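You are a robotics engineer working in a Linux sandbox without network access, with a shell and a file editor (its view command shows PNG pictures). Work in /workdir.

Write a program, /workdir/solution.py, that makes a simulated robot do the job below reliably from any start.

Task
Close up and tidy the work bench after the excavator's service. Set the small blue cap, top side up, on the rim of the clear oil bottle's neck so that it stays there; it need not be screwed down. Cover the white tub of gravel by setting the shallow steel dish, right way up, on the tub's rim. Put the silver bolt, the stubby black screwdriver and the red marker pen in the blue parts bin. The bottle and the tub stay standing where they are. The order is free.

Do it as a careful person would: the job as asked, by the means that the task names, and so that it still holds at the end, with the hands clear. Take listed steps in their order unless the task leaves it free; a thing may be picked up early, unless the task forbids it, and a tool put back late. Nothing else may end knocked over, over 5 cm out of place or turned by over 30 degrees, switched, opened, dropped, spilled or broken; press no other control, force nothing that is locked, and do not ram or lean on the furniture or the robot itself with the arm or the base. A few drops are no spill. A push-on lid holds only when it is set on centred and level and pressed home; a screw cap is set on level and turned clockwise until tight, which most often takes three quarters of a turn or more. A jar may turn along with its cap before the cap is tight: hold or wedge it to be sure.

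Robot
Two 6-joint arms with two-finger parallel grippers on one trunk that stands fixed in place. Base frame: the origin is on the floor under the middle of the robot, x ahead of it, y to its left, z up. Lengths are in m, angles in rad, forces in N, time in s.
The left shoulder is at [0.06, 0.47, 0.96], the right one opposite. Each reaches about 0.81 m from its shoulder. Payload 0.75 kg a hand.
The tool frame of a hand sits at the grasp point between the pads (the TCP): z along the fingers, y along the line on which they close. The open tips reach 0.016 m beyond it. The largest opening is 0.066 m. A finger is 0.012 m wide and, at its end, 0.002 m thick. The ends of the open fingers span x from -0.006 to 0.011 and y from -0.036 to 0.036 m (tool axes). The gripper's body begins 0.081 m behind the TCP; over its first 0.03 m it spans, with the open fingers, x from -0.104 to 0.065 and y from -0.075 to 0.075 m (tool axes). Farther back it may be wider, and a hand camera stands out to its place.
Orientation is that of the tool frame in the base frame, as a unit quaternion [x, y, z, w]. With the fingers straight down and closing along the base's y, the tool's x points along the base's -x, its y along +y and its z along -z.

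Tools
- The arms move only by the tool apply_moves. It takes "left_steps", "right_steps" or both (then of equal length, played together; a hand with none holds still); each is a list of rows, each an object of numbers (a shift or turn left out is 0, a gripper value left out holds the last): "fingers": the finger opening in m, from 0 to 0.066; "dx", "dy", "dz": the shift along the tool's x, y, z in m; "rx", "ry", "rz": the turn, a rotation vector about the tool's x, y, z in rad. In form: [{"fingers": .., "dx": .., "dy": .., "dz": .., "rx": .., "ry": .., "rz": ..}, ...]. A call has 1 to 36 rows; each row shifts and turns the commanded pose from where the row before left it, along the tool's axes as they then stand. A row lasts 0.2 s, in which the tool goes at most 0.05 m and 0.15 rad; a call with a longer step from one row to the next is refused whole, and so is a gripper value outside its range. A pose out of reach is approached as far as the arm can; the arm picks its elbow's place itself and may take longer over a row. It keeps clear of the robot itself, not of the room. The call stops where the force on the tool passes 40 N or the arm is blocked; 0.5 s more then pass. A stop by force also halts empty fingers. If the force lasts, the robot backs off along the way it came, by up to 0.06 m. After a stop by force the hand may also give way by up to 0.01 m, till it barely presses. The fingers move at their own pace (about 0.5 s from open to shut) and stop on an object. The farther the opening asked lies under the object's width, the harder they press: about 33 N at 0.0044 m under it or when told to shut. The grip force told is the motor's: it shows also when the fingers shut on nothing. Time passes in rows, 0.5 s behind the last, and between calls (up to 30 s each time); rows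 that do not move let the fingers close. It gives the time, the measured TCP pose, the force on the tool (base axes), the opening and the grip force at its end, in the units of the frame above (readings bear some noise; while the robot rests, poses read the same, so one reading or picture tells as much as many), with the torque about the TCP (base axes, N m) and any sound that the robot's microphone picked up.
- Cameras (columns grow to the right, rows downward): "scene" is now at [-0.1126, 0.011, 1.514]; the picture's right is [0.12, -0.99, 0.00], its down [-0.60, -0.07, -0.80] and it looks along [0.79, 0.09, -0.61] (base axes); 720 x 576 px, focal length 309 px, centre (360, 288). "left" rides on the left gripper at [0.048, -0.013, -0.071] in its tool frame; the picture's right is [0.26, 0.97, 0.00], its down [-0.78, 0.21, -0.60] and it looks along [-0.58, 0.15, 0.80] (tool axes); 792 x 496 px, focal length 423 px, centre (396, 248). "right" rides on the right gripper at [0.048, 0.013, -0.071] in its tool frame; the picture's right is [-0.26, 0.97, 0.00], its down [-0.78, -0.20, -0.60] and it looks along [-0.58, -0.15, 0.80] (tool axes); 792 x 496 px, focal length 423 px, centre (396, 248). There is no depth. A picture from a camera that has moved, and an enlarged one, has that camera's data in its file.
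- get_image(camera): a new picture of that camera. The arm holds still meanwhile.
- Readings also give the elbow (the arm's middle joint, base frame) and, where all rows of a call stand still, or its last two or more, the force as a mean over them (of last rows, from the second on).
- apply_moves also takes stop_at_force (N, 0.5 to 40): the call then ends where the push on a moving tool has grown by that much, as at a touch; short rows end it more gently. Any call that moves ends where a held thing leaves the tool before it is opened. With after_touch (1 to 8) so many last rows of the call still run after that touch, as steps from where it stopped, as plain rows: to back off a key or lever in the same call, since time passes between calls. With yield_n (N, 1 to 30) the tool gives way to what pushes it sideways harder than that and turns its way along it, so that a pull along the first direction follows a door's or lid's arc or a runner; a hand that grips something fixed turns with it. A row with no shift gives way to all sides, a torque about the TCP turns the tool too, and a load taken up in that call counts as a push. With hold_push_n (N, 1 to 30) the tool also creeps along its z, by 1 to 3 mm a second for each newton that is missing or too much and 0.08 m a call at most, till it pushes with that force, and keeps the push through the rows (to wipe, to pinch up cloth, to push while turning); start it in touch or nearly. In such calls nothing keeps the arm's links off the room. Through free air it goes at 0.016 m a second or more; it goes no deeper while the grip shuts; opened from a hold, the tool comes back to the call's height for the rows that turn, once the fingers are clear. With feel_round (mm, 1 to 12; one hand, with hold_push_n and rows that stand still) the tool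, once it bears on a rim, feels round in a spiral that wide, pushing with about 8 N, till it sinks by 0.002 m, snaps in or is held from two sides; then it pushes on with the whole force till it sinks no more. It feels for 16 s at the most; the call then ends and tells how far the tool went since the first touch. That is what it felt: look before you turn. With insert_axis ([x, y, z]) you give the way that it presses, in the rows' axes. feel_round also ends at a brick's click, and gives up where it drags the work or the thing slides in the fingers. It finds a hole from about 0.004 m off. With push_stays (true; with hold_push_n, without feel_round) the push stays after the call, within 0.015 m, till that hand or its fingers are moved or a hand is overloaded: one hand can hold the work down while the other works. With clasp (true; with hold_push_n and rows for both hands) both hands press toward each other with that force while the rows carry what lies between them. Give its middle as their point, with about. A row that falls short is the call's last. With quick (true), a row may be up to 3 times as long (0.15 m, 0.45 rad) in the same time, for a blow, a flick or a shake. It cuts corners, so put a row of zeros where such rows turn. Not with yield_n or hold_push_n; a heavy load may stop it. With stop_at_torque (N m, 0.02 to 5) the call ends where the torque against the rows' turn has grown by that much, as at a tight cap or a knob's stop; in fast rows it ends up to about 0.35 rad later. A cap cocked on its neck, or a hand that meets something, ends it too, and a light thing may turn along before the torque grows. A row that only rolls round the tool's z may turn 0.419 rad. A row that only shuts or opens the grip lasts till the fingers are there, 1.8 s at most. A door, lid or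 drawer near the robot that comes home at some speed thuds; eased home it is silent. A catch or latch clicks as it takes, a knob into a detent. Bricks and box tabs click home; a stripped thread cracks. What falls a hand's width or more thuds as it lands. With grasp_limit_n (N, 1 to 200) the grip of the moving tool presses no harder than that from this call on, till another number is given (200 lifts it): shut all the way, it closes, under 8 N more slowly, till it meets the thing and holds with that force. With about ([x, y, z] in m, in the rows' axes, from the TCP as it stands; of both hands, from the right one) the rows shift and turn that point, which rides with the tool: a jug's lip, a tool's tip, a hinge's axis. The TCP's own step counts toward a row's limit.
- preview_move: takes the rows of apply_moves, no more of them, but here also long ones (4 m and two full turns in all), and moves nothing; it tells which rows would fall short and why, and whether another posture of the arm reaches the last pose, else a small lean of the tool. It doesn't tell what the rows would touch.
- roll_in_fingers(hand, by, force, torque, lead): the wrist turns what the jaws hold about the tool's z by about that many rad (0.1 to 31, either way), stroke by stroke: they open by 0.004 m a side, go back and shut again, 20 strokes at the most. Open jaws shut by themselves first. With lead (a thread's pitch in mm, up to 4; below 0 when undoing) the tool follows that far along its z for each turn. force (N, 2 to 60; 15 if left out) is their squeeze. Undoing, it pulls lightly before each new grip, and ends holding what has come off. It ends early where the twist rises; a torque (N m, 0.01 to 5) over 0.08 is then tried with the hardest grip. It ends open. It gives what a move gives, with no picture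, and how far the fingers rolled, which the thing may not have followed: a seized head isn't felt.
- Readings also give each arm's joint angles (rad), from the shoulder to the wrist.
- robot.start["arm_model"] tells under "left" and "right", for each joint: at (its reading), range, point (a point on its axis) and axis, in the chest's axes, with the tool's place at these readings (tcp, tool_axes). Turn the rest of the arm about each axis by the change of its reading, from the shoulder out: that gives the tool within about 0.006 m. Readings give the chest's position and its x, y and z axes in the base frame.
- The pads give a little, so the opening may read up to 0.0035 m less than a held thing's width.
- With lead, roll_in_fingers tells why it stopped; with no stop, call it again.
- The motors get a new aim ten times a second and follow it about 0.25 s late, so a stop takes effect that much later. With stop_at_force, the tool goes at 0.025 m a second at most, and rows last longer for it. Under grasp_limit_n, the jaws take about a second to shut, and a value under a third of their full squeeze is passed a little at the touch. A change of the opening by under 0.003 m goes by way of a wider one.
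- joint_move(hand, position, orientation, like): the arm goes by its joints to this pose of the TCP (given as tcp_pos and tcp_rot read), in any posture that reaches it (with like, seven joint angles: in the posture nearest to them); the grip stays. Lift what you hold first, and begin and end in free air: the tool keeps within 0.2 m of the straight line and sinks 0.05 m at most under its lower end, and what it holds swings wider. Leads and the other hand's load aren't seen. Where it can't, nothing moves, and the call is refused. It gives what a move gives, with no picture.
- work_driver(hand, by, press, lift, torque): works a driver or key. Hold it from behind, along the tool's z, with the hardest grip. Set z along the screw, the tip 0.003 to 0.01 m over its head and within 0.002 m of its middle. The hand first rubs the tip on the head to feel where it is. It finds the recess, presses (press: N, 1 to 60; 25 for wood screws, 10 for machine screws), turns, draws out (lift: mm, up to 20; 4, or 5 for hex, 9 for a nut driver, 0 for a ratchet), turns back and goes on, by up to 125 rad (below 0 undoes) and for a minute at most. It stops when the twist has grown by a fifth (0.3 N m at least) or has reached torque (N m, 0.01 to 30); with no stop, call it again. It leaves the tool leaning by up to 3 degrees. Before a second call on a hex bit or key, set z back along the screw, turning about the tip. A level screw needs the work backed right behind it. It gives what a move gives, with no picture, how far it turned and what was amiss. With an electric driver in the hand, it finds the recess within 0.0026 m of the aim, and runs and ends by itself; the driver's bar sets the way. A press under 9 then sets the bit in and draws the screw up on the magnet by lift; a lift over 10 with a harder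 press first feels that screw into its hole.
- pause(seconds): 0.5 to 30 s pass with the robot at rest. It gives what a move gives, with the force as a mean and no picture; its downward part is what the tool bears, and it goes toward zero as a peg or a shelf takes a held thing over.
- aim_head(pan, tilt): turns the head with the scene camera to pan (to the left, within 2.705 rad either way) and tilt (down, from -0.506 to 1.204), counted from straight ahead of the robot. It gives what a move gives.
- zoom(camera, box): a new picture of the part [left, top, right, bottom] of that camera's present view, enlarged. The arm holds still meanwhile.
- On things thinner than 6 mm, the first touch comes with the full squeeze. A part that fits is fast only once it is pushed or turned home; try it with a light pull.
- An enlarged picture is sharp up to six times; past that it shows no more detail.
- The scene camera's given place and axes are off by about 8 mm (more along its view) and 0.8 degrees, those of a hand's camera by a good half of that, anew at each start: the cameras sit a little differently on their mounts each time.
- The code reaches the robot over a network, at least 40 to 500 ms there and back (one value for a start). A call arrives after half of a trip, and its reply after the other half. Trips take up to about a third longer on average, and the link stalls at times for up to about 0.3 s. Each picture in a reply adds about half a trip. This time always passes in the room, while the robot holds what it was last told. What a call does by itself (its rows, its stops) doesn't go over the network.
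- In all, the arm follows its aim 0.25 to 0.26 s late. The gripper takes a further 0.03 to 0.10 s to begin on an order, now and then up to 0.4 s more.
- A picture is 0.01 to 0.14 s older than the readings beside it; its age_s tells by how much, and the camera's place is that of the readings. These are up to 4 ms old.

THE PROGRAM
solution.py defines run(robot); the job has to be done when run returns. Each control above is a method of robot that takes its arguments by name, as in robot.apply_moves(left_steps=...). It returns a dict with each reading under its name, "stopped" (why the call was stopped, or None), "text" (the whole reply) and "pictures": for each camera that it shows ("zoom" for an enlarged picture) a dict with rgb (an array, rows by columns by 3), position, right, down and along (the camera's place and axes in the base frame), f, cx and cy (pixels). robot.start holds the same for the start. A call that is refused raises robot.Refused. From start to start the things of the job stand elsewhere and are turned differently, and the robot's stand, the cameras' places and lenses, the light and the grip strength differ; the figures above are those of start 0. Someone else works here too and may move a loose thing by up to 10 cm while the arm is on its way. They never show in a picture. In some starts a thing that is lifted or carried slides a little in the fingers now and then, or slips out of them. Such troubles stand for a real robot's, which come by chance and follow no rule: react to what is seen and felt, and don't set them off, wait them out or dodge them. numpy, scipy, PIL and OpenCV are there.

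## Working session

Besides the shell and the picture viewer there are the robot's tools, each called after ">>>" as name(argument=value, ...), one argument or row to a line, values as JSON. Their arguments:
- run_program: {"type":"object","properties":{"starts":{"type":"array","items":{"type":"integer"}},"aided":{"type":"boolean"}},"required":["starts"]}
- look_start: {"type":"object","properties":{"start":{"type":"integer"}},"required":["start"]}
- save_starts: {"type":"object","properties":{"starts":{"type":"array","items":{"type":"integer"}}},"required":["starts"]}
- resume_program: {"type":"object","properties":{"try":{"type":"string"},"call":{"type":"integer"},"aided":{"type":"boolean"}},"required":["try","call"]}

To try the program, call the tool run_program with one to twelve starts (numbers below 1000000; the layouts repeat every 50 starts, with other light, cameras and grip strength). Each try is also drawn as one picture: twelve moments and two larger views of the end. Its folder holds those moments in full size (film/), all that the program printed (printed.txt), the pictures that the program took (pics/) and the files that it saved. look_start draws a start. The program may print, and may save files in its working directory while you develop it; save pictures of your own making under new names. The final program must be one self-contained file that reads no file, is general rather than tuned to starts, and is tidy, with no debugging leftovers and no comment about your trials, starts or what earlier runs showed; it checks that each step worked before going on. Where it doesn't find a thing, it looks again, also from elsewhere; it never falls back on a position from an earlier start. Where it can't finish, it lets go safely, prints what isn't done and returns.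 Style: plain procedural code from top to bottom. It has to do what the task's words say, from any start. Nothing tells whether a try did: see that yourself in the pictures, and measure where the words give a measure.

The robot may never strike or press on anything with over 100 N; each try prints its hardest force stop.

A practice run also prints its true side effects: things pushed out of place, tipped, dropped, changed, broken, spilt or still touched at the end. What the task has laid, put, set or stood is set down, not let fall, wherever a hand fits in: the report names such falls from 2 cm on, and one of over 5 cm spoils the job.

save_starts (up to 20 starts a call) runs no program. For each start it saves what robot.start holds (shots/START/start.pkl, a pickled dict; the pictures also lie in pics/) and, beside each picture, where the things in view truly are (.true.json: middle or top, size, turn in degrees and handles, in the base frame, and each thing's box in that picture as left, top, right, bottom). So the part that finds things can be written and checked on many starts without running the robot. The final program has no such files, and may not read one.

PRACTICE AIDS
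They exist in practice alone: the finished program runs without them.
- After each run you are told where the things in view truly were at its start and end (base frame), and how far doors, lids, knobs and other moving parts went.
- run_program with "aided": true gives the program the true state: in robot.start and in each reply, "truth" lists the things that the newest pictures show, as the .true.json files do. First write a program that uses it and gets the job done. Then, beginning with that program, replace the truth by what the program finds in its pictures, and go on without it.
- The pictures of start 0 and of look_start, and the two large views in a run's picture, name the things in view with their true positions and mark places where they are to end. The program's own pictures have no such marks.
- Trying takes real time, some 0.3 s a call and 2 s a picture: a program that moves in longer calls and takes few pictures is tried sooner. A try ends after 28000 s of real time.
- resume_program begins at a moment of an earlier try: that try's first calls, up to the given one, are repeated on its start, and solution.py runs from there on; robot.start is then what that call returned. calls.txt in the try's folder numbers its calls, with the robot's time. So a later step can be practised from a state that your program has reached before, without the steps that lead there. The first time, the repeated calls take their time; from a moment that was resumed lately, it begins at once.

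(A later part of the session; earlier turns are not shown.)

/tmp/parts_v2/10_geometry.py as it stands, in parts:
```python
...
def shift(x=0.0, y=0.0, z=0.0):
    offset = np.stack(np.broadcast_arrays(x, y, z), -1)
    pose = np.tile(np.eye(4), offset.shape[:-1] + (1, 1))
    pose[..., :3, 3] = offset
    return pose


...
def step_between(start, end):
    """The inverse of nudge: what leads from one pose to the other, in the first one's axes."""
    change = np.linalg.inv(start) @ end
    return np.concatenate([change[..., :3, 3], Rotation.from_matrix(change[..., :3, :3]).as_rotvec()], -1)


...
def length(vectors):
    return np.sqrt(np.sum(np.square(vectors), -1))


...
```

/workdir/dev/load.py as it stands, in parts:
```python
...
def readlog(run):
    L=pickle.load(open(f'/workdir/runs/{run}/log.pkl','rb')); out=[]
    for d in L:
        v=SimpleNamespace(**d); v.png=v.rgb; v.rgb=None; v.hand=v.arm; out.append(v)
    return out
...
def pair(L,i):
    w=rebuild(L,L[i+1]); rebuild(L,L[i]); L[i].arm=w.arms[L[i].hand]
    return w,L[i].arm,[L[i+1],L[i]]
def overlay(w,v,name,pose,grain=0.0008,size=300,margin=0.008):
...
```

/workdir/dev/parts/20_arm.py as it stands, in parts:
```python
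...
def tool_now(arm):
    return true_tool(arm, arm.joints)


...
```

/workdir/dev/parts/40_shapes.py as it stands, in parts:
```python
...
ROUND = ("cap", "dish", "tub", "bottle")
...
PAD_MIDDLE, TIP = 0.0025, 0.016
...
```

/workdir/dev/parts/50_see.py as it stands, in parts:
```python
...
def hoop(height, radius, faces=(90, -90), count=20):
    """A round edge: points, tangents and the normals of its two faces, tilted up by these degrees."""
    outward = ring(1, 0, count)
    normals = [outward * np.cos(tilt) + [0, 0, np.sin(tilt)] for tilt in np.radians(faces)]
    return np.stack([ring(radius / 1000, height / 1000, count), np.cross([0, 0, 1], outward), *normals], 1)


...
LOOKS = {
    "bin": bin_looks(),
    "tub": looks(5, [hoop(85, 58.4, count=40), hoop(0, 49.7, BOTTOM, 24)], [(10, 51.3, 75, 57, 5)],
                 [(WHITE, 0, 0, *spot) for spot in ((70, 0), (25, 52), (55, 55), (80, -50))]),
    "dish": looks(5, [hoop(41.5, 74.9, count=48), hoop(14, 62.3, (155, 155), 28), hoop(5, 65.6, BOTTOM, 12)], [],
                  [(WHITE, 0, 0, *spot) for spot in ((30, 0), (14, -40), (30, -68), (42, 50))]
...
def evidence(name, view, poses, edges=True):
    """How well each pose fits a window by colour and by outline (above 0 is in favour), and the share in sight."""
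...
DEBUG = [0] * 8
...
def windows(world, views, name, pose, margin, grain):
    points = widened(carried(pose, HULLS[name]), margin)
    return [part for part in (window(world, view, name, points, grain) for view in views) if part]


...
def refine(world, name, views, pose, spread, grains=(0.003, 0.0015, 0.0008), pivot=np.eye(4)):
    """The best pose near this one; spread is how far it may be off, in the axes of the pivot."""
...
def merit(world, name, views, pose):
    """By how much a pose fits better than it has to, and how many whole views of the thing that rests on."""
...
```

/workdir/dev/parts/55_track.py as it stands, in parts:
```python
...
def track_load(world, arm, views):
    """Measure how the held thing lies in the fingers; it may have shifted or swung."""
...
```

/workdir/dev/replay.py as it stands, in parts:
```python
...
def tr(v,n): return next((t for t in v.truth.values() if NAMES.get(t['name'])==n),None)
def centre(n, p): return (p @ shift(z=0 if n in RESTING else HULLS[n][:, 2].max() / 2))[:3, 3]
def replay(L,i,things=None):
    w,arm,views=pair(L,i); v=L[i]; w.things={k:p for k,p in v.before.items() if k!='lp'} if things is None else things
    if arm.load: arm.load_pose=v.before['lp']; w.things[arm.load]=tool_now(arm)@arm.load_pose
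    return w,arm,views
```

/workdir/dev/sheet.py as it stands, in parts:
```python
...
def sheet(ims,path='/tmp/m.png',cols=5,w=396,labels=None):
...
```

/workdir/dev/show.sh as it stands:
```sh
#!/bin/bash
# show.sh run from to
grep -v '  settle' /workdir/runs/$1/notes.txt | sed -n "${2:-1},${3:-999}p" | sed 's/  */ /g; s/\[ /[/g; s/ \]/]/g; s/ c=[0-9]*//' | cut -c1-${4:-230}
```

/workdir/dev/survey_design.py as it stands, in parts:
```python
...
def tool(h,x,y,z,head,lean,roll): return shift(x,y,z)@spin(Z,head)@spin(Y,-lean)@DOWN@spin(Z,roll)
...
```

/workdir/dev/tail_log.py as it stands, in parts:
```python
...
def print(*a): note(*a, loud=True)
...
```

```bash
cd /workdir/dev; ./show.sh 017_start21 1 200 180 | grep -v fingers | awk -F'[[ ]' '($2>=52 && $2<=66) || ($2>=183 && $2<=205) || ($2>=232 && $2<=275)'; echo; ./show.sh 017_start19 1 200 180 | grep -v fingers | awk -F'[[ ]' '($2>=155 && $2<=170) || ($2>=200)' | cut -c1-175; echo;  ./show.sh 017_start29 1 200 200 | grep -v fingers | awk -F'[[ ]' '($2>=95 && $2<=108) || ($2>=170 && $2<=215)'
```

```text
[56 t=113] look 21 tcp [441. 451. 940.] gap 15.4 | bin 0.00/0.0 0.37/1.0 moved 1.6mm 0d err [-6.3 4.1 0.5] z 962 tilt 0 | marker 0.09/0.1 0.18/0.6 moved 1.0mm 1d err [-7.3 2.3 -0.1
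[57 t=117] TEXT stopped in row 8 (left hand): the held thing left the tool; the commanded pose is now the measured one []
[57 t=117] Setback: the left arm was stopped: stopped in row 8 (left hand): the held thing left the tool; the commanded pose is now the measured one.
[187 t=351] look 79 tcp [557. 30. 949.] gap 3.3 | tub 0.00/0.0 0.41/1.0 moved 0.0mm 0d err [-0.5 3.4 -0.5] z 943 tilt 0 | dish 0.11/0.3 0.02/0.3 moved 11.9mm 12d err [-0.7 5.5 -2.1
[190 t=356] look 81 tcp [413. -95. 1047.] gap 3.5 | tub 0.16/0.3 0.25/1.0 moved 0.0mm 0d err [-0.5 3.4 -0.5] z 943 tilt 0 | dish 0.01/0.3 0.01/0.3 moved 3.2mm 2d err [1. 5.9 4.1] z
[193 t=361] look 83 tcp [351. -142. 1029.] gap 3.4 | tub 0.01/0.1 0.21/0.4 moved 0.0mm 0d err [-0.5 3.4 -0.5] z 943 tilt 0 | dish 0.15/0.3 0.06/0.4 moved 4.6mm 4d err [2.6 3. -0.3]
[194 t=364] TEXT stopped in row 6 (left hand): the force on the tool passed its limit at 40 N (the readings are from after the stop); the commanded pose is now the measured one []
[194 t=364] Setback: the left arm was stopped: stopped in row 6 (left hand): the force on the tool passed its limit at 40 N (the readings are from after the stop); the commanded po
[197 t=367] look 85 tcp [344. -133. 1038.] gap 3.2 | tub -0.01/0.1 0.17/0.3 moved 0.7mm 0d err [0.1 3. -0.5] z 943 tilt 0 | dish 0.14/0.3 -0.01/0.5 moved 15.7mm 6d err [-4.6 -11.3 
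[200 t=371] look 87 tcp [355. -129. 1032.] gap 3.2 | tub 0.01/0.2 0.21/0.4 moved 1.1mm 0d err [1.1 2.5 -0.5] z 943 tilt 0 | dish 0.13/0.3 -0.06/0.5 moved 2.4mm 1d err [-2.9 -9.9 -1
[232 t=418] look 99 tcp [536. -379. 1141.] gap 32.3 | bottle -0.00/0.3 0.38/1.0 moved 0.3mm 0d err [0.8 4.1 0.] z 994 tilt 0 | cap 0.31/0.8 0.17/0.5 moved 0.7mm 0d err [1.1 4.7 -0.
[235 t=427] look 101 tcp [499. -309. 1122.] gap 32.3 | bottle 0.18/0.2 0.38/1.0 moved 0.0mm 0d err [0.8 4.1 0.] z 994 tilt 0 | cap 0.25/0.8 0.12/0.3 moved 0.0mm 0d err [0.5 4.4 -1.
[238 t=430] look 103 tcp [500. -308. 1112.] gap 32.3 | bottle 0.17/0.2 0.34/0.9 moved 0.0mm 0d err [0.8 4.1 0.] z 994 tilt 0 | cap 0.23/0.7 0.13/0.4 moved 0.5mm 0d err [1. 4.2 -0.1
[246 t=440] look 105 tcp [498. -310. 1161.] gap 50.3 | cap 0.40/1.0 0.31/1.0 moved 4.7mm 20d err [0.5 4.3 0.2] z 1090 tilt 21 
[246 t=440] Setback: the cap did not stay where it was put.
[247 t=442] PLAN cap right bottle g0 cost 0.03 worst 0.16 lean 32.00
[251 t=447] look 107 tcp [505. -321. 1128.] gap 50.3 | cap 0.32/1.0 0.30/1.0 moved 0.0mm 0d err [0.5 4.3 0.2] z 1090 tilt 21 
[255 t=452] look 109 tcp [501. -315. 1103.] gap 50.3 | cap 0.34/1.0 0.06/0.5 moved 0.2mm 0d err [0.7 4.4 0.3] z 1090 tilt 21 
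[261 t=457] look 111 tcp [500. -314. 1124.] gap 32.3 | bottle 0.00/0.2 0.38/1.0 moved 0.0mm 0d err [0.8 4.1 0.] z 994 tilt 0 | cap 0.30/0.7 0.11/0.4 moved 1.7mm 4d err [1.1 3.9 -0.
[264 t=463] look 113 tcp [500. -310. 1119.] gap 32.3 | bottle 0.11/0.2 0.38/1.0 moved 0.0mm 0d err [0.8 4.1 0.] z 994 tilt 0 | cap 0.27/0.7 0.12/0.3 moved 0.0mm 0d err [1.8 3.5 -0.
[267 t=465] look 115 tcp [501. -309. 1112.] gap 32.3 | bottle 0.05/0.1 0.35/0.9 moved 0.0mm 0d err [0.8 4.1 0.] z 994 tilt 0 | cap 0.31/0.7 0.13/0.3 moved 0.0mm 0d err [1.5 3.6 -0.
[274 t=475] look 117 tcp [498. -309. 1161.] gap 50.5 | cap 0.45/1.0 0.25/1.0 moved 0.3mm 0d err [0.9 3.9 0.] z 1086 tilt 0 

[157 t=373] look 69 tcp [581. -258. 1113.] gap 32.4 | bottle 0.00/0.0 0.41/0.9 moved 0.0mm 0d err [8.9 -3.6 0.] z 994 tilt 0 | cap 0.25/0.6 0.10/0.3 moved 0.8mm 0d err [9.1 -3
[168 t=386] look 71 tcp [573. -268. 1141.] gap 50.3 | cap 0.30/1.0 0.17/1.0 moved 5.4mm 20d err [8.5 -3.4 0.9] z 1090 tilt 20 
[168 t=386] Setback: the cap did not stay where it was put.
[169 t=388] PLAN bolt NONE [(np.float64(37.6), np.float64(1.84), 5), (np.float64(37.5), np.float64(1.83), 5), (np.float64(37.9), np.float64(1.82), 5), (np.float64(140.9), np.f
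[169 t=388] PLAN cap right bottle g0 cost 0.43 worst 0.50 lean 30.00
[206 t=473] look 89 tcp [576. -260. 1159.] gap 50.6 | cap 0.22/1.0 0.32/1.0 moved 0.9mm 0d err [10. -3.8 0.] z 1086 tilt 0 
[206 t=473] PLAN bolt NONE [(np.float64(36.0), np.float64(1.82), 5), (np.float64(36.9), np.float64(1.83), 5), (np.float64(38.0), np.float64(1.82), 5), (np.float64(140.4), np.f
[206 t=473] PLAN bolt left bin g1 cost 17.61 worst 1.25 lean 12.00
[211 t=519] look 91 tcp [486. 124. 1019.] gap 65.8 | bolt 0.38/1.0 0.31/0.9 moved 1.8mm 0d err [9.6 -2.9 -1.7] z 909 tilt 0 
[216 t=532] look 93 tcp [512. 153. 908.] gap 65.8 | bolt 0.25/0.9 0.08/0.1 moved 4.4mm 18d err [8.3 -3.6 -7.7] z 915 tilt 15 
[216 t=532] Setback: the bolt has to be gripped in another way.
[218 t=537] PLAN bolt NONE [(np.float64(28.6), np.float64(1.64), 5), (np.float64(28.7), np.float64(1.64), 5), (np.float64(30.5), np.float64(1.64), 5), (np.float64(148.5), np.f
[218 t=537] PLAN bolt left bin g3 cost 10.06 worst 1.12 lean 10.00
[220 t=571] TEXT stopped in row 11 (left hand): the force on the tool passed its limit at 40 N (the readings are from after the stop); the commanded pose is now the measured o
[220 t=571] Setback: the left arm was stopped: stopped in row 11 (left hand): the force on the tool passed its limit at 40 N (the readings are from after the stop); the comman
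[221 t=574] TEXT stopped in row 1 (left hand): the force on the tool passed its limit at 40 N (the readings are from after the stop); the commanded pose is now the measured on
[221 t=574] Setback: the left arm was stopped: stopped in row 1 (left hand): the force on the tool passed its limit at 40 N (the readings are from after the stop); the command
[221 t=574] PLAN bolt NONE [(np.float64(28.9), np.float64(1.64), 5), (np.float64(30.1), np.float64(1.65), 5), (np.float64(30.4), np.float64(1.64), 5), (np.float64(148.1), np.f
[221 t=574] PLAN bolt left bin g3 cost 10.39 worst 1.12 lean 10.00
[226 t=620] look 95 tcp [510. 143. 952.] gap 32.0 | bolt 0.21/0.5 0.20/0.9 moved 15.5mm 152d err [9.1 -2.6 -1.7] z 909 tilt 0 
[226 t=620] Setback: the bolt has to be gripped in another way.
[228 t=625] PLAN bolt NONE [(np.float64(39.3), np.float64(1.91), 5), (np.float64(41.1), np.float64(1.94), 5), (np.float64(40.9), np.float64(1.9), 5), (np.float64(116.9), np.fl
[228 t=625] PLAN bolt left bin g1 cost 8.80 worst 1.12 lean 6.00
[233 t=667] look 97 tcp [496. 145. 946.] gap 65.7 | bolt 0.41/1.0 0.10/0.4 moved 1.4mm 178d err [10.5 -2.9 -1.7] z 909 tilt 0 
[233 t=667] Setback: the bolt has to be gripped in another way.
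[235 t=672] PLAN bolt NONE [(np.float64(41.4), np.float64(1.92), 5), (np.float64(41.0), np.float64(1.9), 5), (np.float64(41.1), np.float64(1.9), 5), (np.float64(121.6), np.flo
[235 t=672] PLAN bolt left bin g1 cost 9.37 worst 1.11 lean 6.00
[239 t=708] look 99 tcp [499. 143. 949.] gap 65.7 | bolt 0.42/1.0 0.09/0.5 moved 0.6mm 2d err [10.9 -3.4 -1.7] z 909 tilt 0 
[244 t=714] look 101 tcp [499. 143. 924.] gap 65.7 | bolt 0.34/1.0 0.06/0.0 moved 1.2mm 2d err [9.8 -3.1 -1.7] z 909 tilt 0 
[250 t=721] look 103 tcp [498. 143. 938.] gap 55.9 | bin 0.08/0.1 0.15/0.7 moved 2.7mm 0d err [11.9 -0.2 0.5] z 962 tilt 0 | bolt 0.31/0.7 0.06/0.0 moved 1.0mm 1d err [10.3 -4
[253 t=728] look 105 tcp [536. 296. 1054.] gap 55.9 | bin 0.11/0.2 0.25/0.8 moved 0.9mm 1d err [11.3 -0.9 0.5] z 962 tilt 0 | bolt 0.31/0.8 -0.03/0.0 moved 1.3mm 2d err [12.1 
[256 t=737] look 107 tcp [561. 316. 929.] gap 55.9 | bin 0.04/0.0 0.22/0.8 moved 0.0mm 0d err [11.3 -0.9 0.5] z 962 tilt 0 | bolt 0.16/0.7 0.00/0.0 moved 0.0mm 0d err [11.7 -1
[262 t=745] look 109 tcp [550. 302. 981.] gap 66.1 | bolt 0.16/0.9 0.15/0.9 moved 17.6mm 16d err [10.7 -3.3 2.3] z 910 tilt 120 
[269 t=752] stock set() {'marker': True, 'screwdriver': True, 'bolt': True, 'dish': True, 'cap': True}
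[269 t=752] end: real 2712 views 112

[97 t=223] look 43 tcp [602. 225. 989.] gap 44.6 | screwdriver 0.17/0.3 -0.17/0.4 moved 4.1mm 2d err [-4.5 -1.1 -2.] z 920 tilt 0 
[97 t=223] PLAN bolt left bin g0 cost 1.48 worst 0.91 lean 12.00
[101 t=234] look 45 tcp [395. 8. 1046.] gap 19.5 | bolt 0.03/0.0 0.35/1.0 moved 0.7mm 1d err [-5.3 -3.4 -1.7] z 909 tilt 0 
[106 t=244] look 47 tcp [398. 9. 949.] gap 19.5 | bolt 0.04/0.4 0.35/1.0 moved 100.8mm 1d err [-6.4 -3.4 -1.7] z 909 tilt 0 
[106 t=244] Setback: the bolt has to be gripped in another way.
[108 t=250] PLAN bolt left bin g0 cost 3.19 worst 0.84 lean 26.00
[170 t=392] look 77 tcp [417. -65. 960.] gap 25.9 | dish 0.16/0.4 0.22/0.7 moved 0.0mm 0d err [-5.3 -4.1 0.] z 921 tilt 0 
[173 t=395] look 79 tcp [420. -61. 937.] gap 25.9 | dish 0.02/0.4 0.17/0.6 moved 0.0mm 0d err [-5.3 -4.1 0.] z 921 tilt 0 
[178 t=402] look 81 tcp [421. -60. 949.] gap 2.6 | tub 0.00/0.0 0.12/0.2 moved 0.0mm 0d err [-5.7 -5.4 -0.5] z 943 tilt 0 | dish 0.15/0.2 0.10/0.1 moved 8.0mm 3d err [-0.5 -2.9 -3.1] z 929 tilt 5 
[181 t=407] look 83 tcp [477. -143. 1042.] gap 2.8 | tub 0.00/0.0 0.11/0.2 moved 0.0mm 0d err [-5.7 -5.4 -0.5] z 943 tilt 0 | dish 0.15/0.3 0.08/0.5 moved 6.9mm 3d err [5.5 -4.9 -7.8] z 1026 tilt 3 
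[184 t=415] look 85 tcp [508. -216. 1033.] gap 2.8 | tub 0.18/0.2 0.22/0.5 moved 0.0mm 0d err [-5.7 -5.4 -0.5] z 943 tilt 0 | dish 0.17/0.3 0.04/0.2 moved 3.9mm 1d err [5.8 -8.4 -8.4] z 1019 tilt 1 
[190 t=426] look 87 tcp [495. -217. 1085.] gap 25.5 | dish 0.19/0.5 0.19/0.7 moved 14.7mm 8d err [-5.3 -4.9 -0.5] z 1001 tilt 8 
[190 t=426] Setback: the dish did not stay where it was put.
[192 t=432] PLAN dish right tub g0 cost 0.00 worst 0.00 lean 11.00
[198 t=454] look 89 tcp [511. -250. 1051.] gap 25.5 | dish 0.17/0.2 0.19/0.6 moved 0.9mm 0d err [-6.1 -4.4 -0.3] z 1001 tilt 8 
[201 t=458] look 91 tcp [515. -249. 1024.] gap 25.5 | dish 0.13/0.2 0.13/0.5 moved 0.0mm 0d err [-6.1 -4.4 -0.3] z 1001 tilt 8 
[206 t=466] look 93 tcp [516. -246. 1042.] gap 2.7 | tub 0.00/0.0 0.25/0.6 moved 0.0mm 0d err [-4.7 -5.4 -0.5] z 943 tilt 0 | dish 0.13/0.2 0.14/0.6 moved 4.8mm 3d err [-6.1 -5.9 0.] z 1015 tilt 12 
[210 t=473] look 95 tcp [520. -237. 1027.] gap 2.7 | tub 0.11/0.1 0.26/0.6 moved 0.0mm 0d err [-4.7 -5.4 -0.5] z 943 tilt 0 | dish 0.17/0.2 0.04/0.5 moved 1.6mm 1d err [-6.3 -5. -0.1] z 1011 tilt 1 
```

```bash
cd /workdir/dev; cat replay.py; grep -n "settle\|look 91\|look 93" ../runs/017_start19/notes.txt | awk -F'[[ ]' '($2>=207 && $2<=217)' | cut -c1-120; for r in 016_start4 016_start9 016_start13 016_start19 017_start2 017_start17 017_start19 017_start21 017_start28 017_start29; do echo $r; python - <<EOF
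import re,numpy as np
L=open('/workdir/runs/$r/notes.txt').read().split('\n')
for i,l in enumerate(L):
    if 'fingers 50.0' in l and 'settle' in L[i-1] and 'bottle' in L[i-2]:
        e=[np.array(x.split(),float) for x in re.findall(r'err \[([^\]]*)\]',L[i-2])]
        nxt=next(x for x in L[i:] if 'look' in x)
        print('   belief err',(e[1]-e[0]).round(1),'cap tilt',L[i-2].split('tilt')[-1][:4],'settle',L[i-1].split('settle')[1],'-> tilt',nxt.split('tilt')[1][:4])
EOF
done
```

```text
exec(open('/workdir/dev/load.py').read())
def tr(v,n): return next((t for t in v.truth.values() if NAMES.get(t['name'])==n),None)
def centre(n, p): return (p @ shift(z=0 if n in RESTING else HULLS[n][:, 2].max() / 2))[:3, 3]
def replay(L,i,things=None):
    w,arm,views=pair(L,i); v=L[i]; w.things={k:p for k,p in v.before.items() if k!='lp'} if things is None else things
    if arm.load: arm.load_pose=v.before['lp']; w.things[arm.load]=tool_now(arm)@arm.load_pose
    return w,arm,views
107:[211 t=519 c=533]   look 91 tcp [ 486.  124. 1019.] gap 65.8  | bolt 0.38/1.0 0.31/0.9 moved 1.8mm 0d err [ 9.6 -2.9
108:[214 t=532 c=533]     settle [ 2.   5.4 34.4]
109:[216 t=532 c=534]   look 93 tcp [512. 153. 908.] gap 65.8  | bolt 0.25/0.9 0.08/0.1 moved 4.4mm 18d err [ 8.3 -3.6 -
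016_start4
   belief err [-0.8  0.   0.3] cap tilt  1  settle  [-0.   0.3  0.7] -> tilt  0 
016_start9
   belief err [0.4 0.4 0.3] cap tilt  1  settle  [ 0.4 -0.1 -0.6] -> tilt  23 
   belief err [ 0.2 -0.8  0.3] cap tilt  2  settle  [ 0.2  0.5 -0.5] -> tilt  0 
016_start13
   belief err [ 0.  -0.6  0.3] cap tilt  0  settle  [-0.2 -0.1 -0.1] -> tilt  0 
016_start19
   belief err [-1.1 -0.1  1.5] cap tilt  6  settle  [ 0.7 -0.2 -1.2] -> tilt  0 
017_start2
   belief err [ 1.2 -0.2 -1.7] cap tilt  2  settle  [-0.3 -0.4  0.8] -> tilt  0 
017_start17
   belief err [-1.3  0.2 -1.6] cap tilt  8  settle  [ 1.3  0.2 -1.9] -> tilt  0 
017_start19
   belief err [ 0.2 -0.1  1.1] cap tilt  1  settle  [ 1.1  0.  -1.2] -> tilt  20 
   belief err [ 0.2 -0.1  0.1] cap tilt  9  settle  [ 0.2 -0.2 -0.8] -> tilt  0 
017_start21
   belief err [ 0.2  0.1 -0.1] cap tilt  0  settle  [-0.   0.3 -0.5] -> tilt  21 
   belief err [ 0.7 -0.5 -0.3] cap tilt  5  settle  [-0.5 -0.3  0.1] -> tilt  0 
017_start28
   belief err [ 0.4 -0.4  0.2] cap tilt  2  settle  [ 0.1  0.1 -1.4] -> tilt  0 
017_start29
   belief err [-0.2  0.7  1.1] cap tilt  1  settle  [ 0.7  0.1 -2.2] -> tilt  0 
```

```bash
cd /workdir/dev; cat > ov.py <<'EOF'
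exec(open('/workdir/dev/replay.py').read())
# usage: ov.py run name i1,i2,...  -> overlays of belief in scene & hand views
L=readlog(sys.argv[1]); name=sys.argv[2]; ims=[]; lab=[]
size=int(sys.argv[4]) if len(sys.argv)>4 else 300
for i in eval(sys.argv[3]):
    w,arm,views=pair(L,i)
    for v in views:
        o=overlay(w,v,name,w.things[name],size=size,margin=0.02)
        ims.append(np.zeros((size,size,3),'u1') if o is None else o[0]); lab.append(f'{i} '+('' if o is None else '%.2f %.2f %.2f'%o[1:]))
sheet(ims,cols=min(len(ims),int(1900/size)//2*2),w=size,labels=lab)
EOF
cat sheet.py; python ov.py 017_start29 dish '[79,81,83,85]' 450
```

```text
import cv2,numpy as np
def sheet(ims,path='/tmp/m.png',cols=5,w=396,labels=None):
    h=max(int(round(i.shape[0]*w/i.shape[1])) for i in ims)
    out=np.zeros((h*((len(ims)+cols-1)//cols),w*cols,3),'u1')
    for k,i in enumerate(ims):
        if i.ndim==2: i=np.repeat(i[...,None],3,-1)
        a=cv2.resize(i,(w,int(round(i.shape[0]*w/i.shape[1]))),interpolation=cv2.INTER_AREA).copy()
        if labels: cv2.putText(a,str(labels[k]),(3,14),0,0.5,(255,255,0),1,cv2.LINE_AA)
        out[(k//cols)*h:(k//cols)*h+a.shape[0],(k%cols)*w:(k%cols+1)*w]=a
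    cv2.imwrite(path,out[...,::-1])
```

View /tmp/m.png

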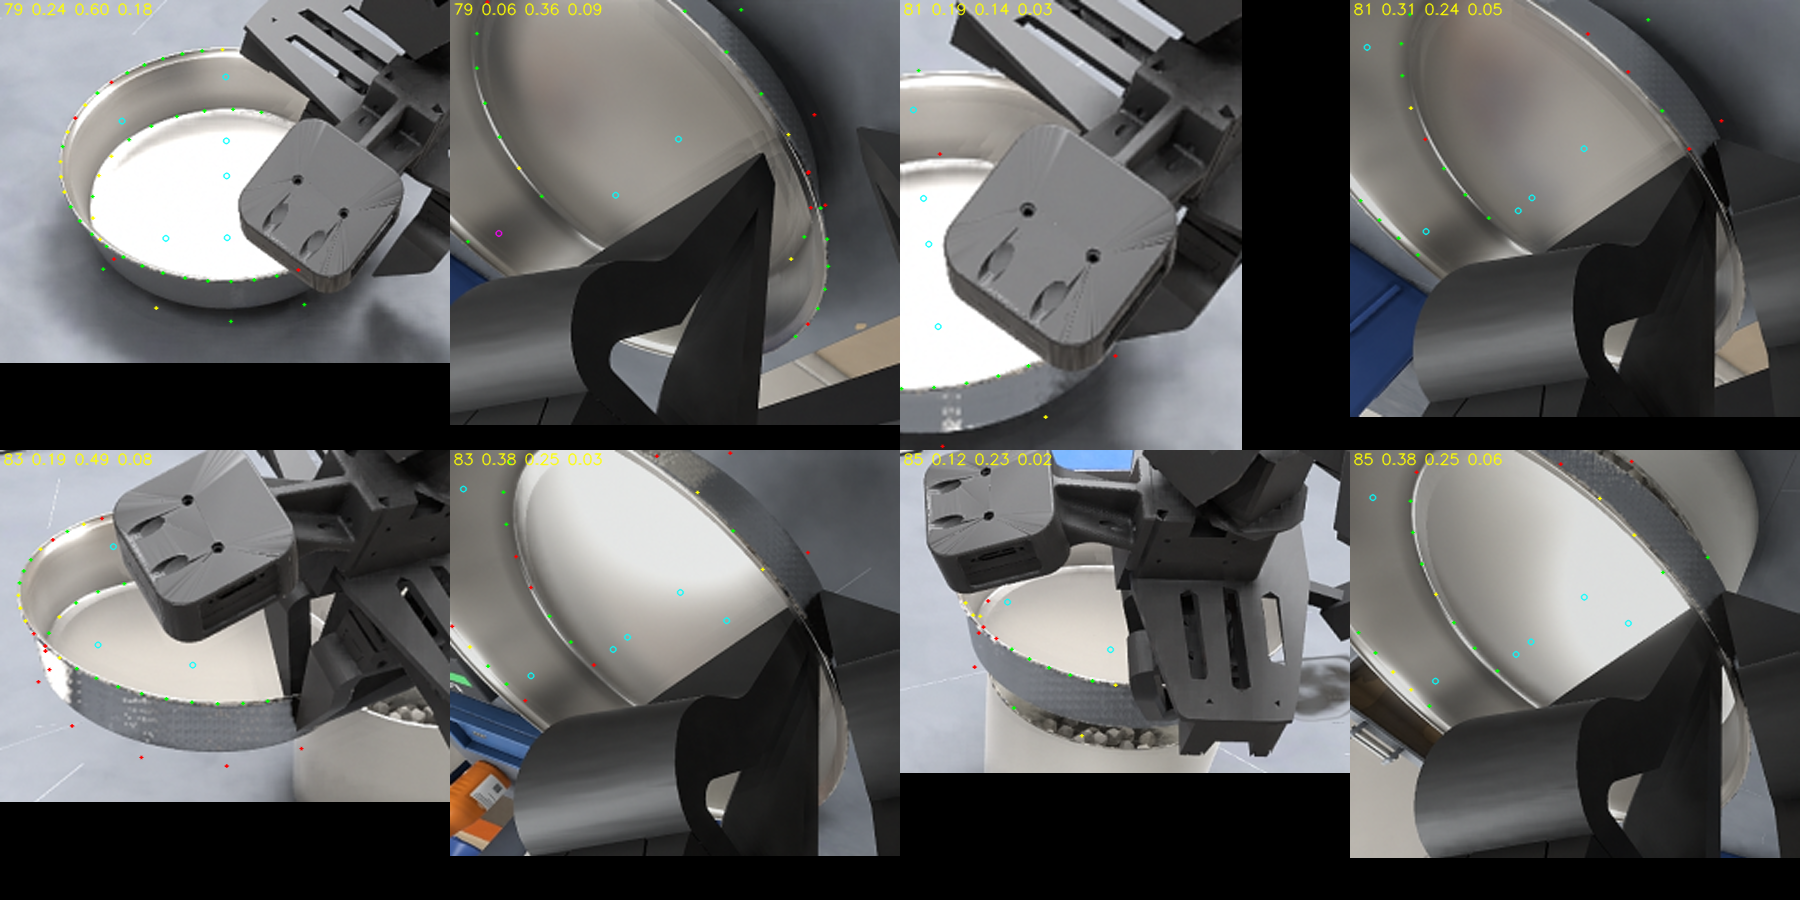

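```bash
cd /workdir/dev; cat > /tmp/dishscan.py <<'EOF'
exec(open('/workdir/dev/replay.py').read())
runs=['016_start4','016_start9','016_start13','016_start19']+[f'017_start{n}' for n in (2,17,19,21,28,29)]
zs=np.arange(0,22,1.5); rs=np.arange(58,74,1.0)
acc={k:np.zeros((len(zs),len(rs))) for k in ('seat','bench')}; cnt={k:np.zeros((len(zs),len(rs))) for k in acc}
base=LOOKS['dish']
for run in runs:
    L=readlog(run)
    for i in range(len(L)-1):
        v=L[i]
        if v.tag!='dish' or not v.hand or L[i+1].hand: continue
        w,arm,views=pair(L,i)
        if arm.load: continue
        pose=w.things['dish']; key='seat' if pose[2,3]>0.95 else 'bench'
        LOOKS['dish']=base
        for P in windows(w,views,'dish',pose,0.02,0.001):
            for a,z in enumerate(zs):
                for b,r in enumerate(rs):
                    LOOKS['dish']=SimpleNamespace(**{**vars(base),'edges':hoop(z,r,(0,0),60).astype('f4'),'sides':np.zeros((0,3),'f4')})
                    evidence('dish',P,pose[None]); fit,vis=DEBUG[2][0],DEBUG[3][0]
                    acc[key][a,b]+=np.maximum(fit,0)[vis].sum(); cnt[key][a,b]+=vis.sum()
        for x in views: x.rgb=None
np.set_printoptions(precision=0,linewidth=200)
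for k in acc:
    print(k,rs); 
    for z,row in zip(zs,acc[k]/cnt[k]*100): print('%5.1f'%z,' '.join('%3.0f'%x for x in row))
print(tr(L[20],'dish'))
EOF
python /tmp/dishscan.py
```

```text
seat [58. 59. 60. 61. 62. 63. 64. 65. 66. 67. 68. 69. 70. 71. 72. 73.]
  0.0  32  34  36  34  28  22  18  17  16  16  15  12  10   8   7   6
  1.5  32  34  37  37  32  26  21  18  17  16  16  14  13  11   8   6
  3.0  33  34  38  39  36  29  24  22  19  17  17  15  13  12  11   9
  4.5  34  33  37  41  39  33  27  24  22  19  18  17  14  13  12  11
  6.0  36  38  38  42  40  34  29  27  25  23  20  18  15  14  13  11
  7.5  25  36  44  49  47  37  28  25  26  26  24  21  17  15  13  12
  9.0  15  19  31  49  60  51  33  23  23  25  26  24  22  17  14  13
 10.5  14  14  15  28  52  63  53  33  22  21  24  25  24  21  17  14
 12.0  14  14  13  15  28  49  61  54  35  23  20  23  25  23  19  17
 13.5  14  15  14  13  19  29  39  54  56  38  24  20  22  24  22  19
 15.0  14  16  15  15  18  24  24  30  46  51  41  29  22  20  21  22
 16.5  13  15  16  15  18  24  23  21  28  38  43  41  33  25  19  17
 18.0  14  15  16  16  18  23  24  18  21  28  32  35  37  34  27  20
 19.5  14  15  16  16  18  24  25  20  19  22  24  28  31  32  32  26
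 21.0  15  17  16  16  19  23  27  23  19  20  22  23  27  28  28  28
bench [58. 59. 60. 61. 62. 63. 64. 65. 66. 67. 68. 69. 70. 71. 72. 73.]
  0.0  36  42  45  44  41  37  36  37  41  47  49  47  42  38  37  38
  1.5  29  34  43  46  43  40  39  38  38  41  44  47  46  43  39  37
  3.0  29  27  35  44  42  40  41  41  39  40  41  41  44  45  45  41
  4.5  36  30  30  39  41  37  39  42  42  41  40  40  39  41  44  45
  6.0  38  39  35  36  38  32  33  40  43  43  42  40  38  38  39  43
  7.5  28  36  42  46  42  29  24  33  41  44  44  42  39  37  36  38
  9.0  20  24  33  48  57  43  21  21  32  40  44  45  42  38  36  36
 10.5  20  20  21  32  54  60  40  19  20  30  39  44  46  42  38  35
 12.0  19  20  19  21  36  53  53  39  22  20  27  37  43  44  42  38
 13.5  16  20  20  20  28  40  42  47  40  26  21  26  35  41  43  41
 15.0  15  18  19  20  25  35  34  36  42  39  30  24  26  33  38  40
 16.5  15  16  18  19  23  33  32  29  34  38  36  33  28  27  31  35
 18.0  17  17  17  19  22  30  32  27  29  33  32  33  34  31  29  29
 19.5  18  18  18  18  22  29  31  26  27  30  30  29  31  34  34  31
 21.0  20  20  18  19  22  28  31  27  25  27  29  27  27  29  32  34
{'name': 'steel parts dish', 'centre': [0.62, 0.06, 0.921], 'size': [0.15, 0.146, 0.042], 'yaw': -90.0, 'tilt': 0, 'foot_top_z': [0.9, 0.942]}
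```

```bash
cd /workdir/dev; cat > loadtest.py <<'EOF'
exec(open('/workdir/dev/replay.py').read())
np.set_printoptions(precision=1)
name=sys.argv[1]; runs=[os.path.basename(p) for pat in sys.argv[2].split(',') for p in sorted(glob.glob('/workdir/runs/'+pat))] if (os:=__import__('os')) else 0
if len(sys.argv)>3: exec(sys.argv[3])
tot=[]
for run in runs:
    L=readlog(run); lp=None; line=run[-7:]; ref=None
    for i in range(len(L)-1):
        v=L[i]
        if v.tag in('survey','stock') or not v.hand or L[i+1].hand: continue
        if v.arms[v.hand]['load']!=name:
            if lp is not None: line+=' ||'
            lp=None
            if v.tag==name and tr(v,name) and name in v.things: ref=centre(name,v.things[name])-tr(v,name)['centre']
            continue
        w,arm,views=replay(L,i)
        if lp is not None: arm.load_pose=lp; w.things[name]=tool_now(arm)@lp
        track_load(w,arm,views); lp=arm.load_pose; t=tr(v,name)
        if t['name'] in v.fresh+L[i+1].fresh:
            e=(centre(name,w.things[name])-t['centre']-ref)*1000; e0=(centre(name,v.things[name])-t['centre']-ref)*1000
            tilt=np.degrees(np.arccos(w.things[name][2,2]))
            line+=f' {i}:{length(e0):.0f}>{length(e):.0f}'+(f'({tilt:.0f}/{t["tilt"]})' if name in ROUND else ''); tot.append((length(e0),length(e)))
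        for x in views: x.rgb=None
    print(line,flush=True)
tot=np.array(tot); print('mean',tot.mean(0),'n>6',(tot>6).sum(0),len(tot))
EOF
sed -i 's/hoop(5, 65.6, BOTTOM, 12)\]/hoop(10.5, 63, (-20, -20), 32)]/' parts/50_see.py; python loadtest.py dish '016*' > /tmp/l1.txt & python loadtest.py dish '017*'; wait; cat /tmp/l1.txt
```

```text
start17 117:1>2(5/4) 119:20>1(9/10) 121:3>2(13/14) 123:1>1(1/2) ||
start19 49:3>3(5/5) 51:6>1(14/14) 53:4>4(1/1) ||
_start2 65:14>14(15/10) 67:9>8(4/4) 69:10>8(1/5) 71:10>8(1/2) ||
start21 79:3>5(7/6) 81:6>7(6/4) 83:6>7(2/3) 85:17>8(10/7) 87:15>16(8/3) ||
start28 63:1>1(3/3) 65:3>2(1/1) || 75:5>3(6/5) 77:2>3(14/13) 79:4>4(2/2) ||
start29 67:1>3(5/7) 69:1>1(3/4) 71:1>1(1/1) || 81:6>5(6/5) 83:13>6(5/3) 85:15>21(14/1) || 93:1>1(12/12) 95:1>1(1/1) ||
mean [6.3 5.1] n>6 [12 10] 29
start13 63:0>1(6/6) || 79:2>1(6/5) 81:3>3(10/9) 83:2>3(1/3) ||
start19 49:3>3(4/4) 51:1>1(13/13) 53:1>2(0/1) ||
_start4 77:2>1(6/6) 79:2>2(4/4) 81:1>1(1/1) ||
_start9 87:4>9(8/5) 89:3>1(6/6) 91:2>1(1/1) 93:1>0(0/1) ||
mean [1.9 2. ] n>6 [0 1] 14
```

```bash
cd /workdir/dev; cat > /tmp/d2.py <<'EOF'
exec(open('/workdir/dev/replay.py').read())
np.set_printoptions(precision=1)
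ims=[];lab=[]
for run,i0,i in (('017_start2',63,65),('017_start21',77,81),('017_start29',79,81),('017_start29',79,85)):
    L=readlog(run); ref=centre('dish',L[i0].things['dish'])-tr(L[i0],'dish')['centre']
    lp0=L[i0+2].before['lp']
    w,arm,views=replay(L,i); arm.load_pose=lp0; tool=tool_now(arm); pose0=tool@lp0; w.things['dish']=pose0
    c=tr(L[i],'dish')['centre']+ref
    piv=np.linalg.inv(lp0)@shift(x=PAD_MIDDLE,z=0.008)
    R=[]
    for k in range(12):
        p=refine(w,'dish',views,pose0,np.array([0.003,0.001,0.002,0.05,0.08,0.02])*2,pivot=piv)
        R.append((merit(w,'dish',views,p)[0],length(centre('dish',p)-c)*1000,p))
    R.sort(key=lambda r:-r[0])
    print(run,i,'start err %.1f merit %.2f'%(length(centre('dish',pose0)-c)*1000,merit(w,'dish',views,pose0)[0]),'true tilt',tr(L[i],'dish')['tilt'])
    for m,e,p in R[::2]: print('   %.2f err %.1f'%(m,e),step_between(pose0@piv,p@piv)*[1000,1000,1000,57,57,57])
    best=min(R,key=lambda r:r[1])
    for p in (R[0][2],best[2]):
        for v in views:
            o=overlay(w,v,'dish',p,size=450,margin=0.03); ims.append(o[0]); lab.append(f'{run} {i} %.2f %.2f %.2f'%o[1:])
sheet(ims,cols=4,w=450,labels=lab)
EOF
python /tmp/d2.py
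```

```text
017_start2 65 start err 11.6 merit -0.10 true tilt 10
   0.25 err 13.8 [ -6.1  -1.3   4.1 -11.   -7.9   2.6]
   0.23 err 14.4 [ -1.7  -0.9   2.9 -14.2  -9.7   0.7]
   0.23 err 14.5 [ -1.9  -1.3   3.7 -14.1  -9.2   1.1]
   0.22 err 15.6 [ -2.1  -0.2   2.3 -14.7 -10.2  -0.2]
   0.18 err 13.8 [ -5.3  -0.2   3.  -13.6  -6.7   2.6]
   0.14 err 13.3 [ -2.6  -0.2   1.9 -14.2  -8.    1.1]
017_start21 81 start err 12.0 merit 0.01 true tilt 4
   0.08 err 14.0 [ 0.8  0.8 -0.5 -0.  -0.1  2.5]
   0.07 err 14.3 [ 0.7 -0.4 -2.3  0.1 -0.3  2.1]
   0.06 err 15.1 [-6.   0.6 -0.3 -0.3  1.5 -0.3]
   0.05 err 13.8 [-4.7  0.4  1.  -0.9 -1.4 -0.1]
   0.05 err 14.6 [ 1.   0.1 -2.  -0.1 -0.1  2.3]
   0.04 err 14.6 [-5.8  1.3  0.6  0.6  4.7 -0.5]
017_start29 81 start err 6.2 merit 0.08 true tilt 5
   0.28 err 4.3 [-1.6 -2.4  1.8 -4.7  2.2 -1.3]
   0.28 err 4.8 [-1.7 -2.9  2.8 -4.3  1.8 -1.3]
   0.28 err 4.2 [-2.5 -2.3  1.3 -4.9  2.8 -0.6]
   0.25 err 5.1 [-1.8 -1.7  4.2 -2.9  1.1 -0.1]
   0.23 err 6.1 [-1.5 -3.   5.4 -3.5 -0.  -1.4]
   0.22 err 6.9 [-1.2 -2.5  6.4 -3.7 -1.2 -1.2]
017_start29 85 start err 7.7 merit -0.06 true tilt 1
   0.18 err 6.3 [ 2.1 -1.7 -0.2 -6.1  2.7 -3.5]
   0.18 err 7.6 [-0.1 -1.9 -0.3 -5.8  4.8 -0.9]
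   0.17 err 7.6 [-0.4 -2.2  0.2 -5.8  4.4 -0.6]
   0.14 err 19.4 [ -2.8   0.3   6.3 -15.3  -4.9   1.4]
   0.12 err 5.2 [-4.1 -2.1  0.8 -6.3  2.6  0.6]
   0.10 err 4.7 [-2.6 -2.5  1.1 -6.   2.  -1. ]
```

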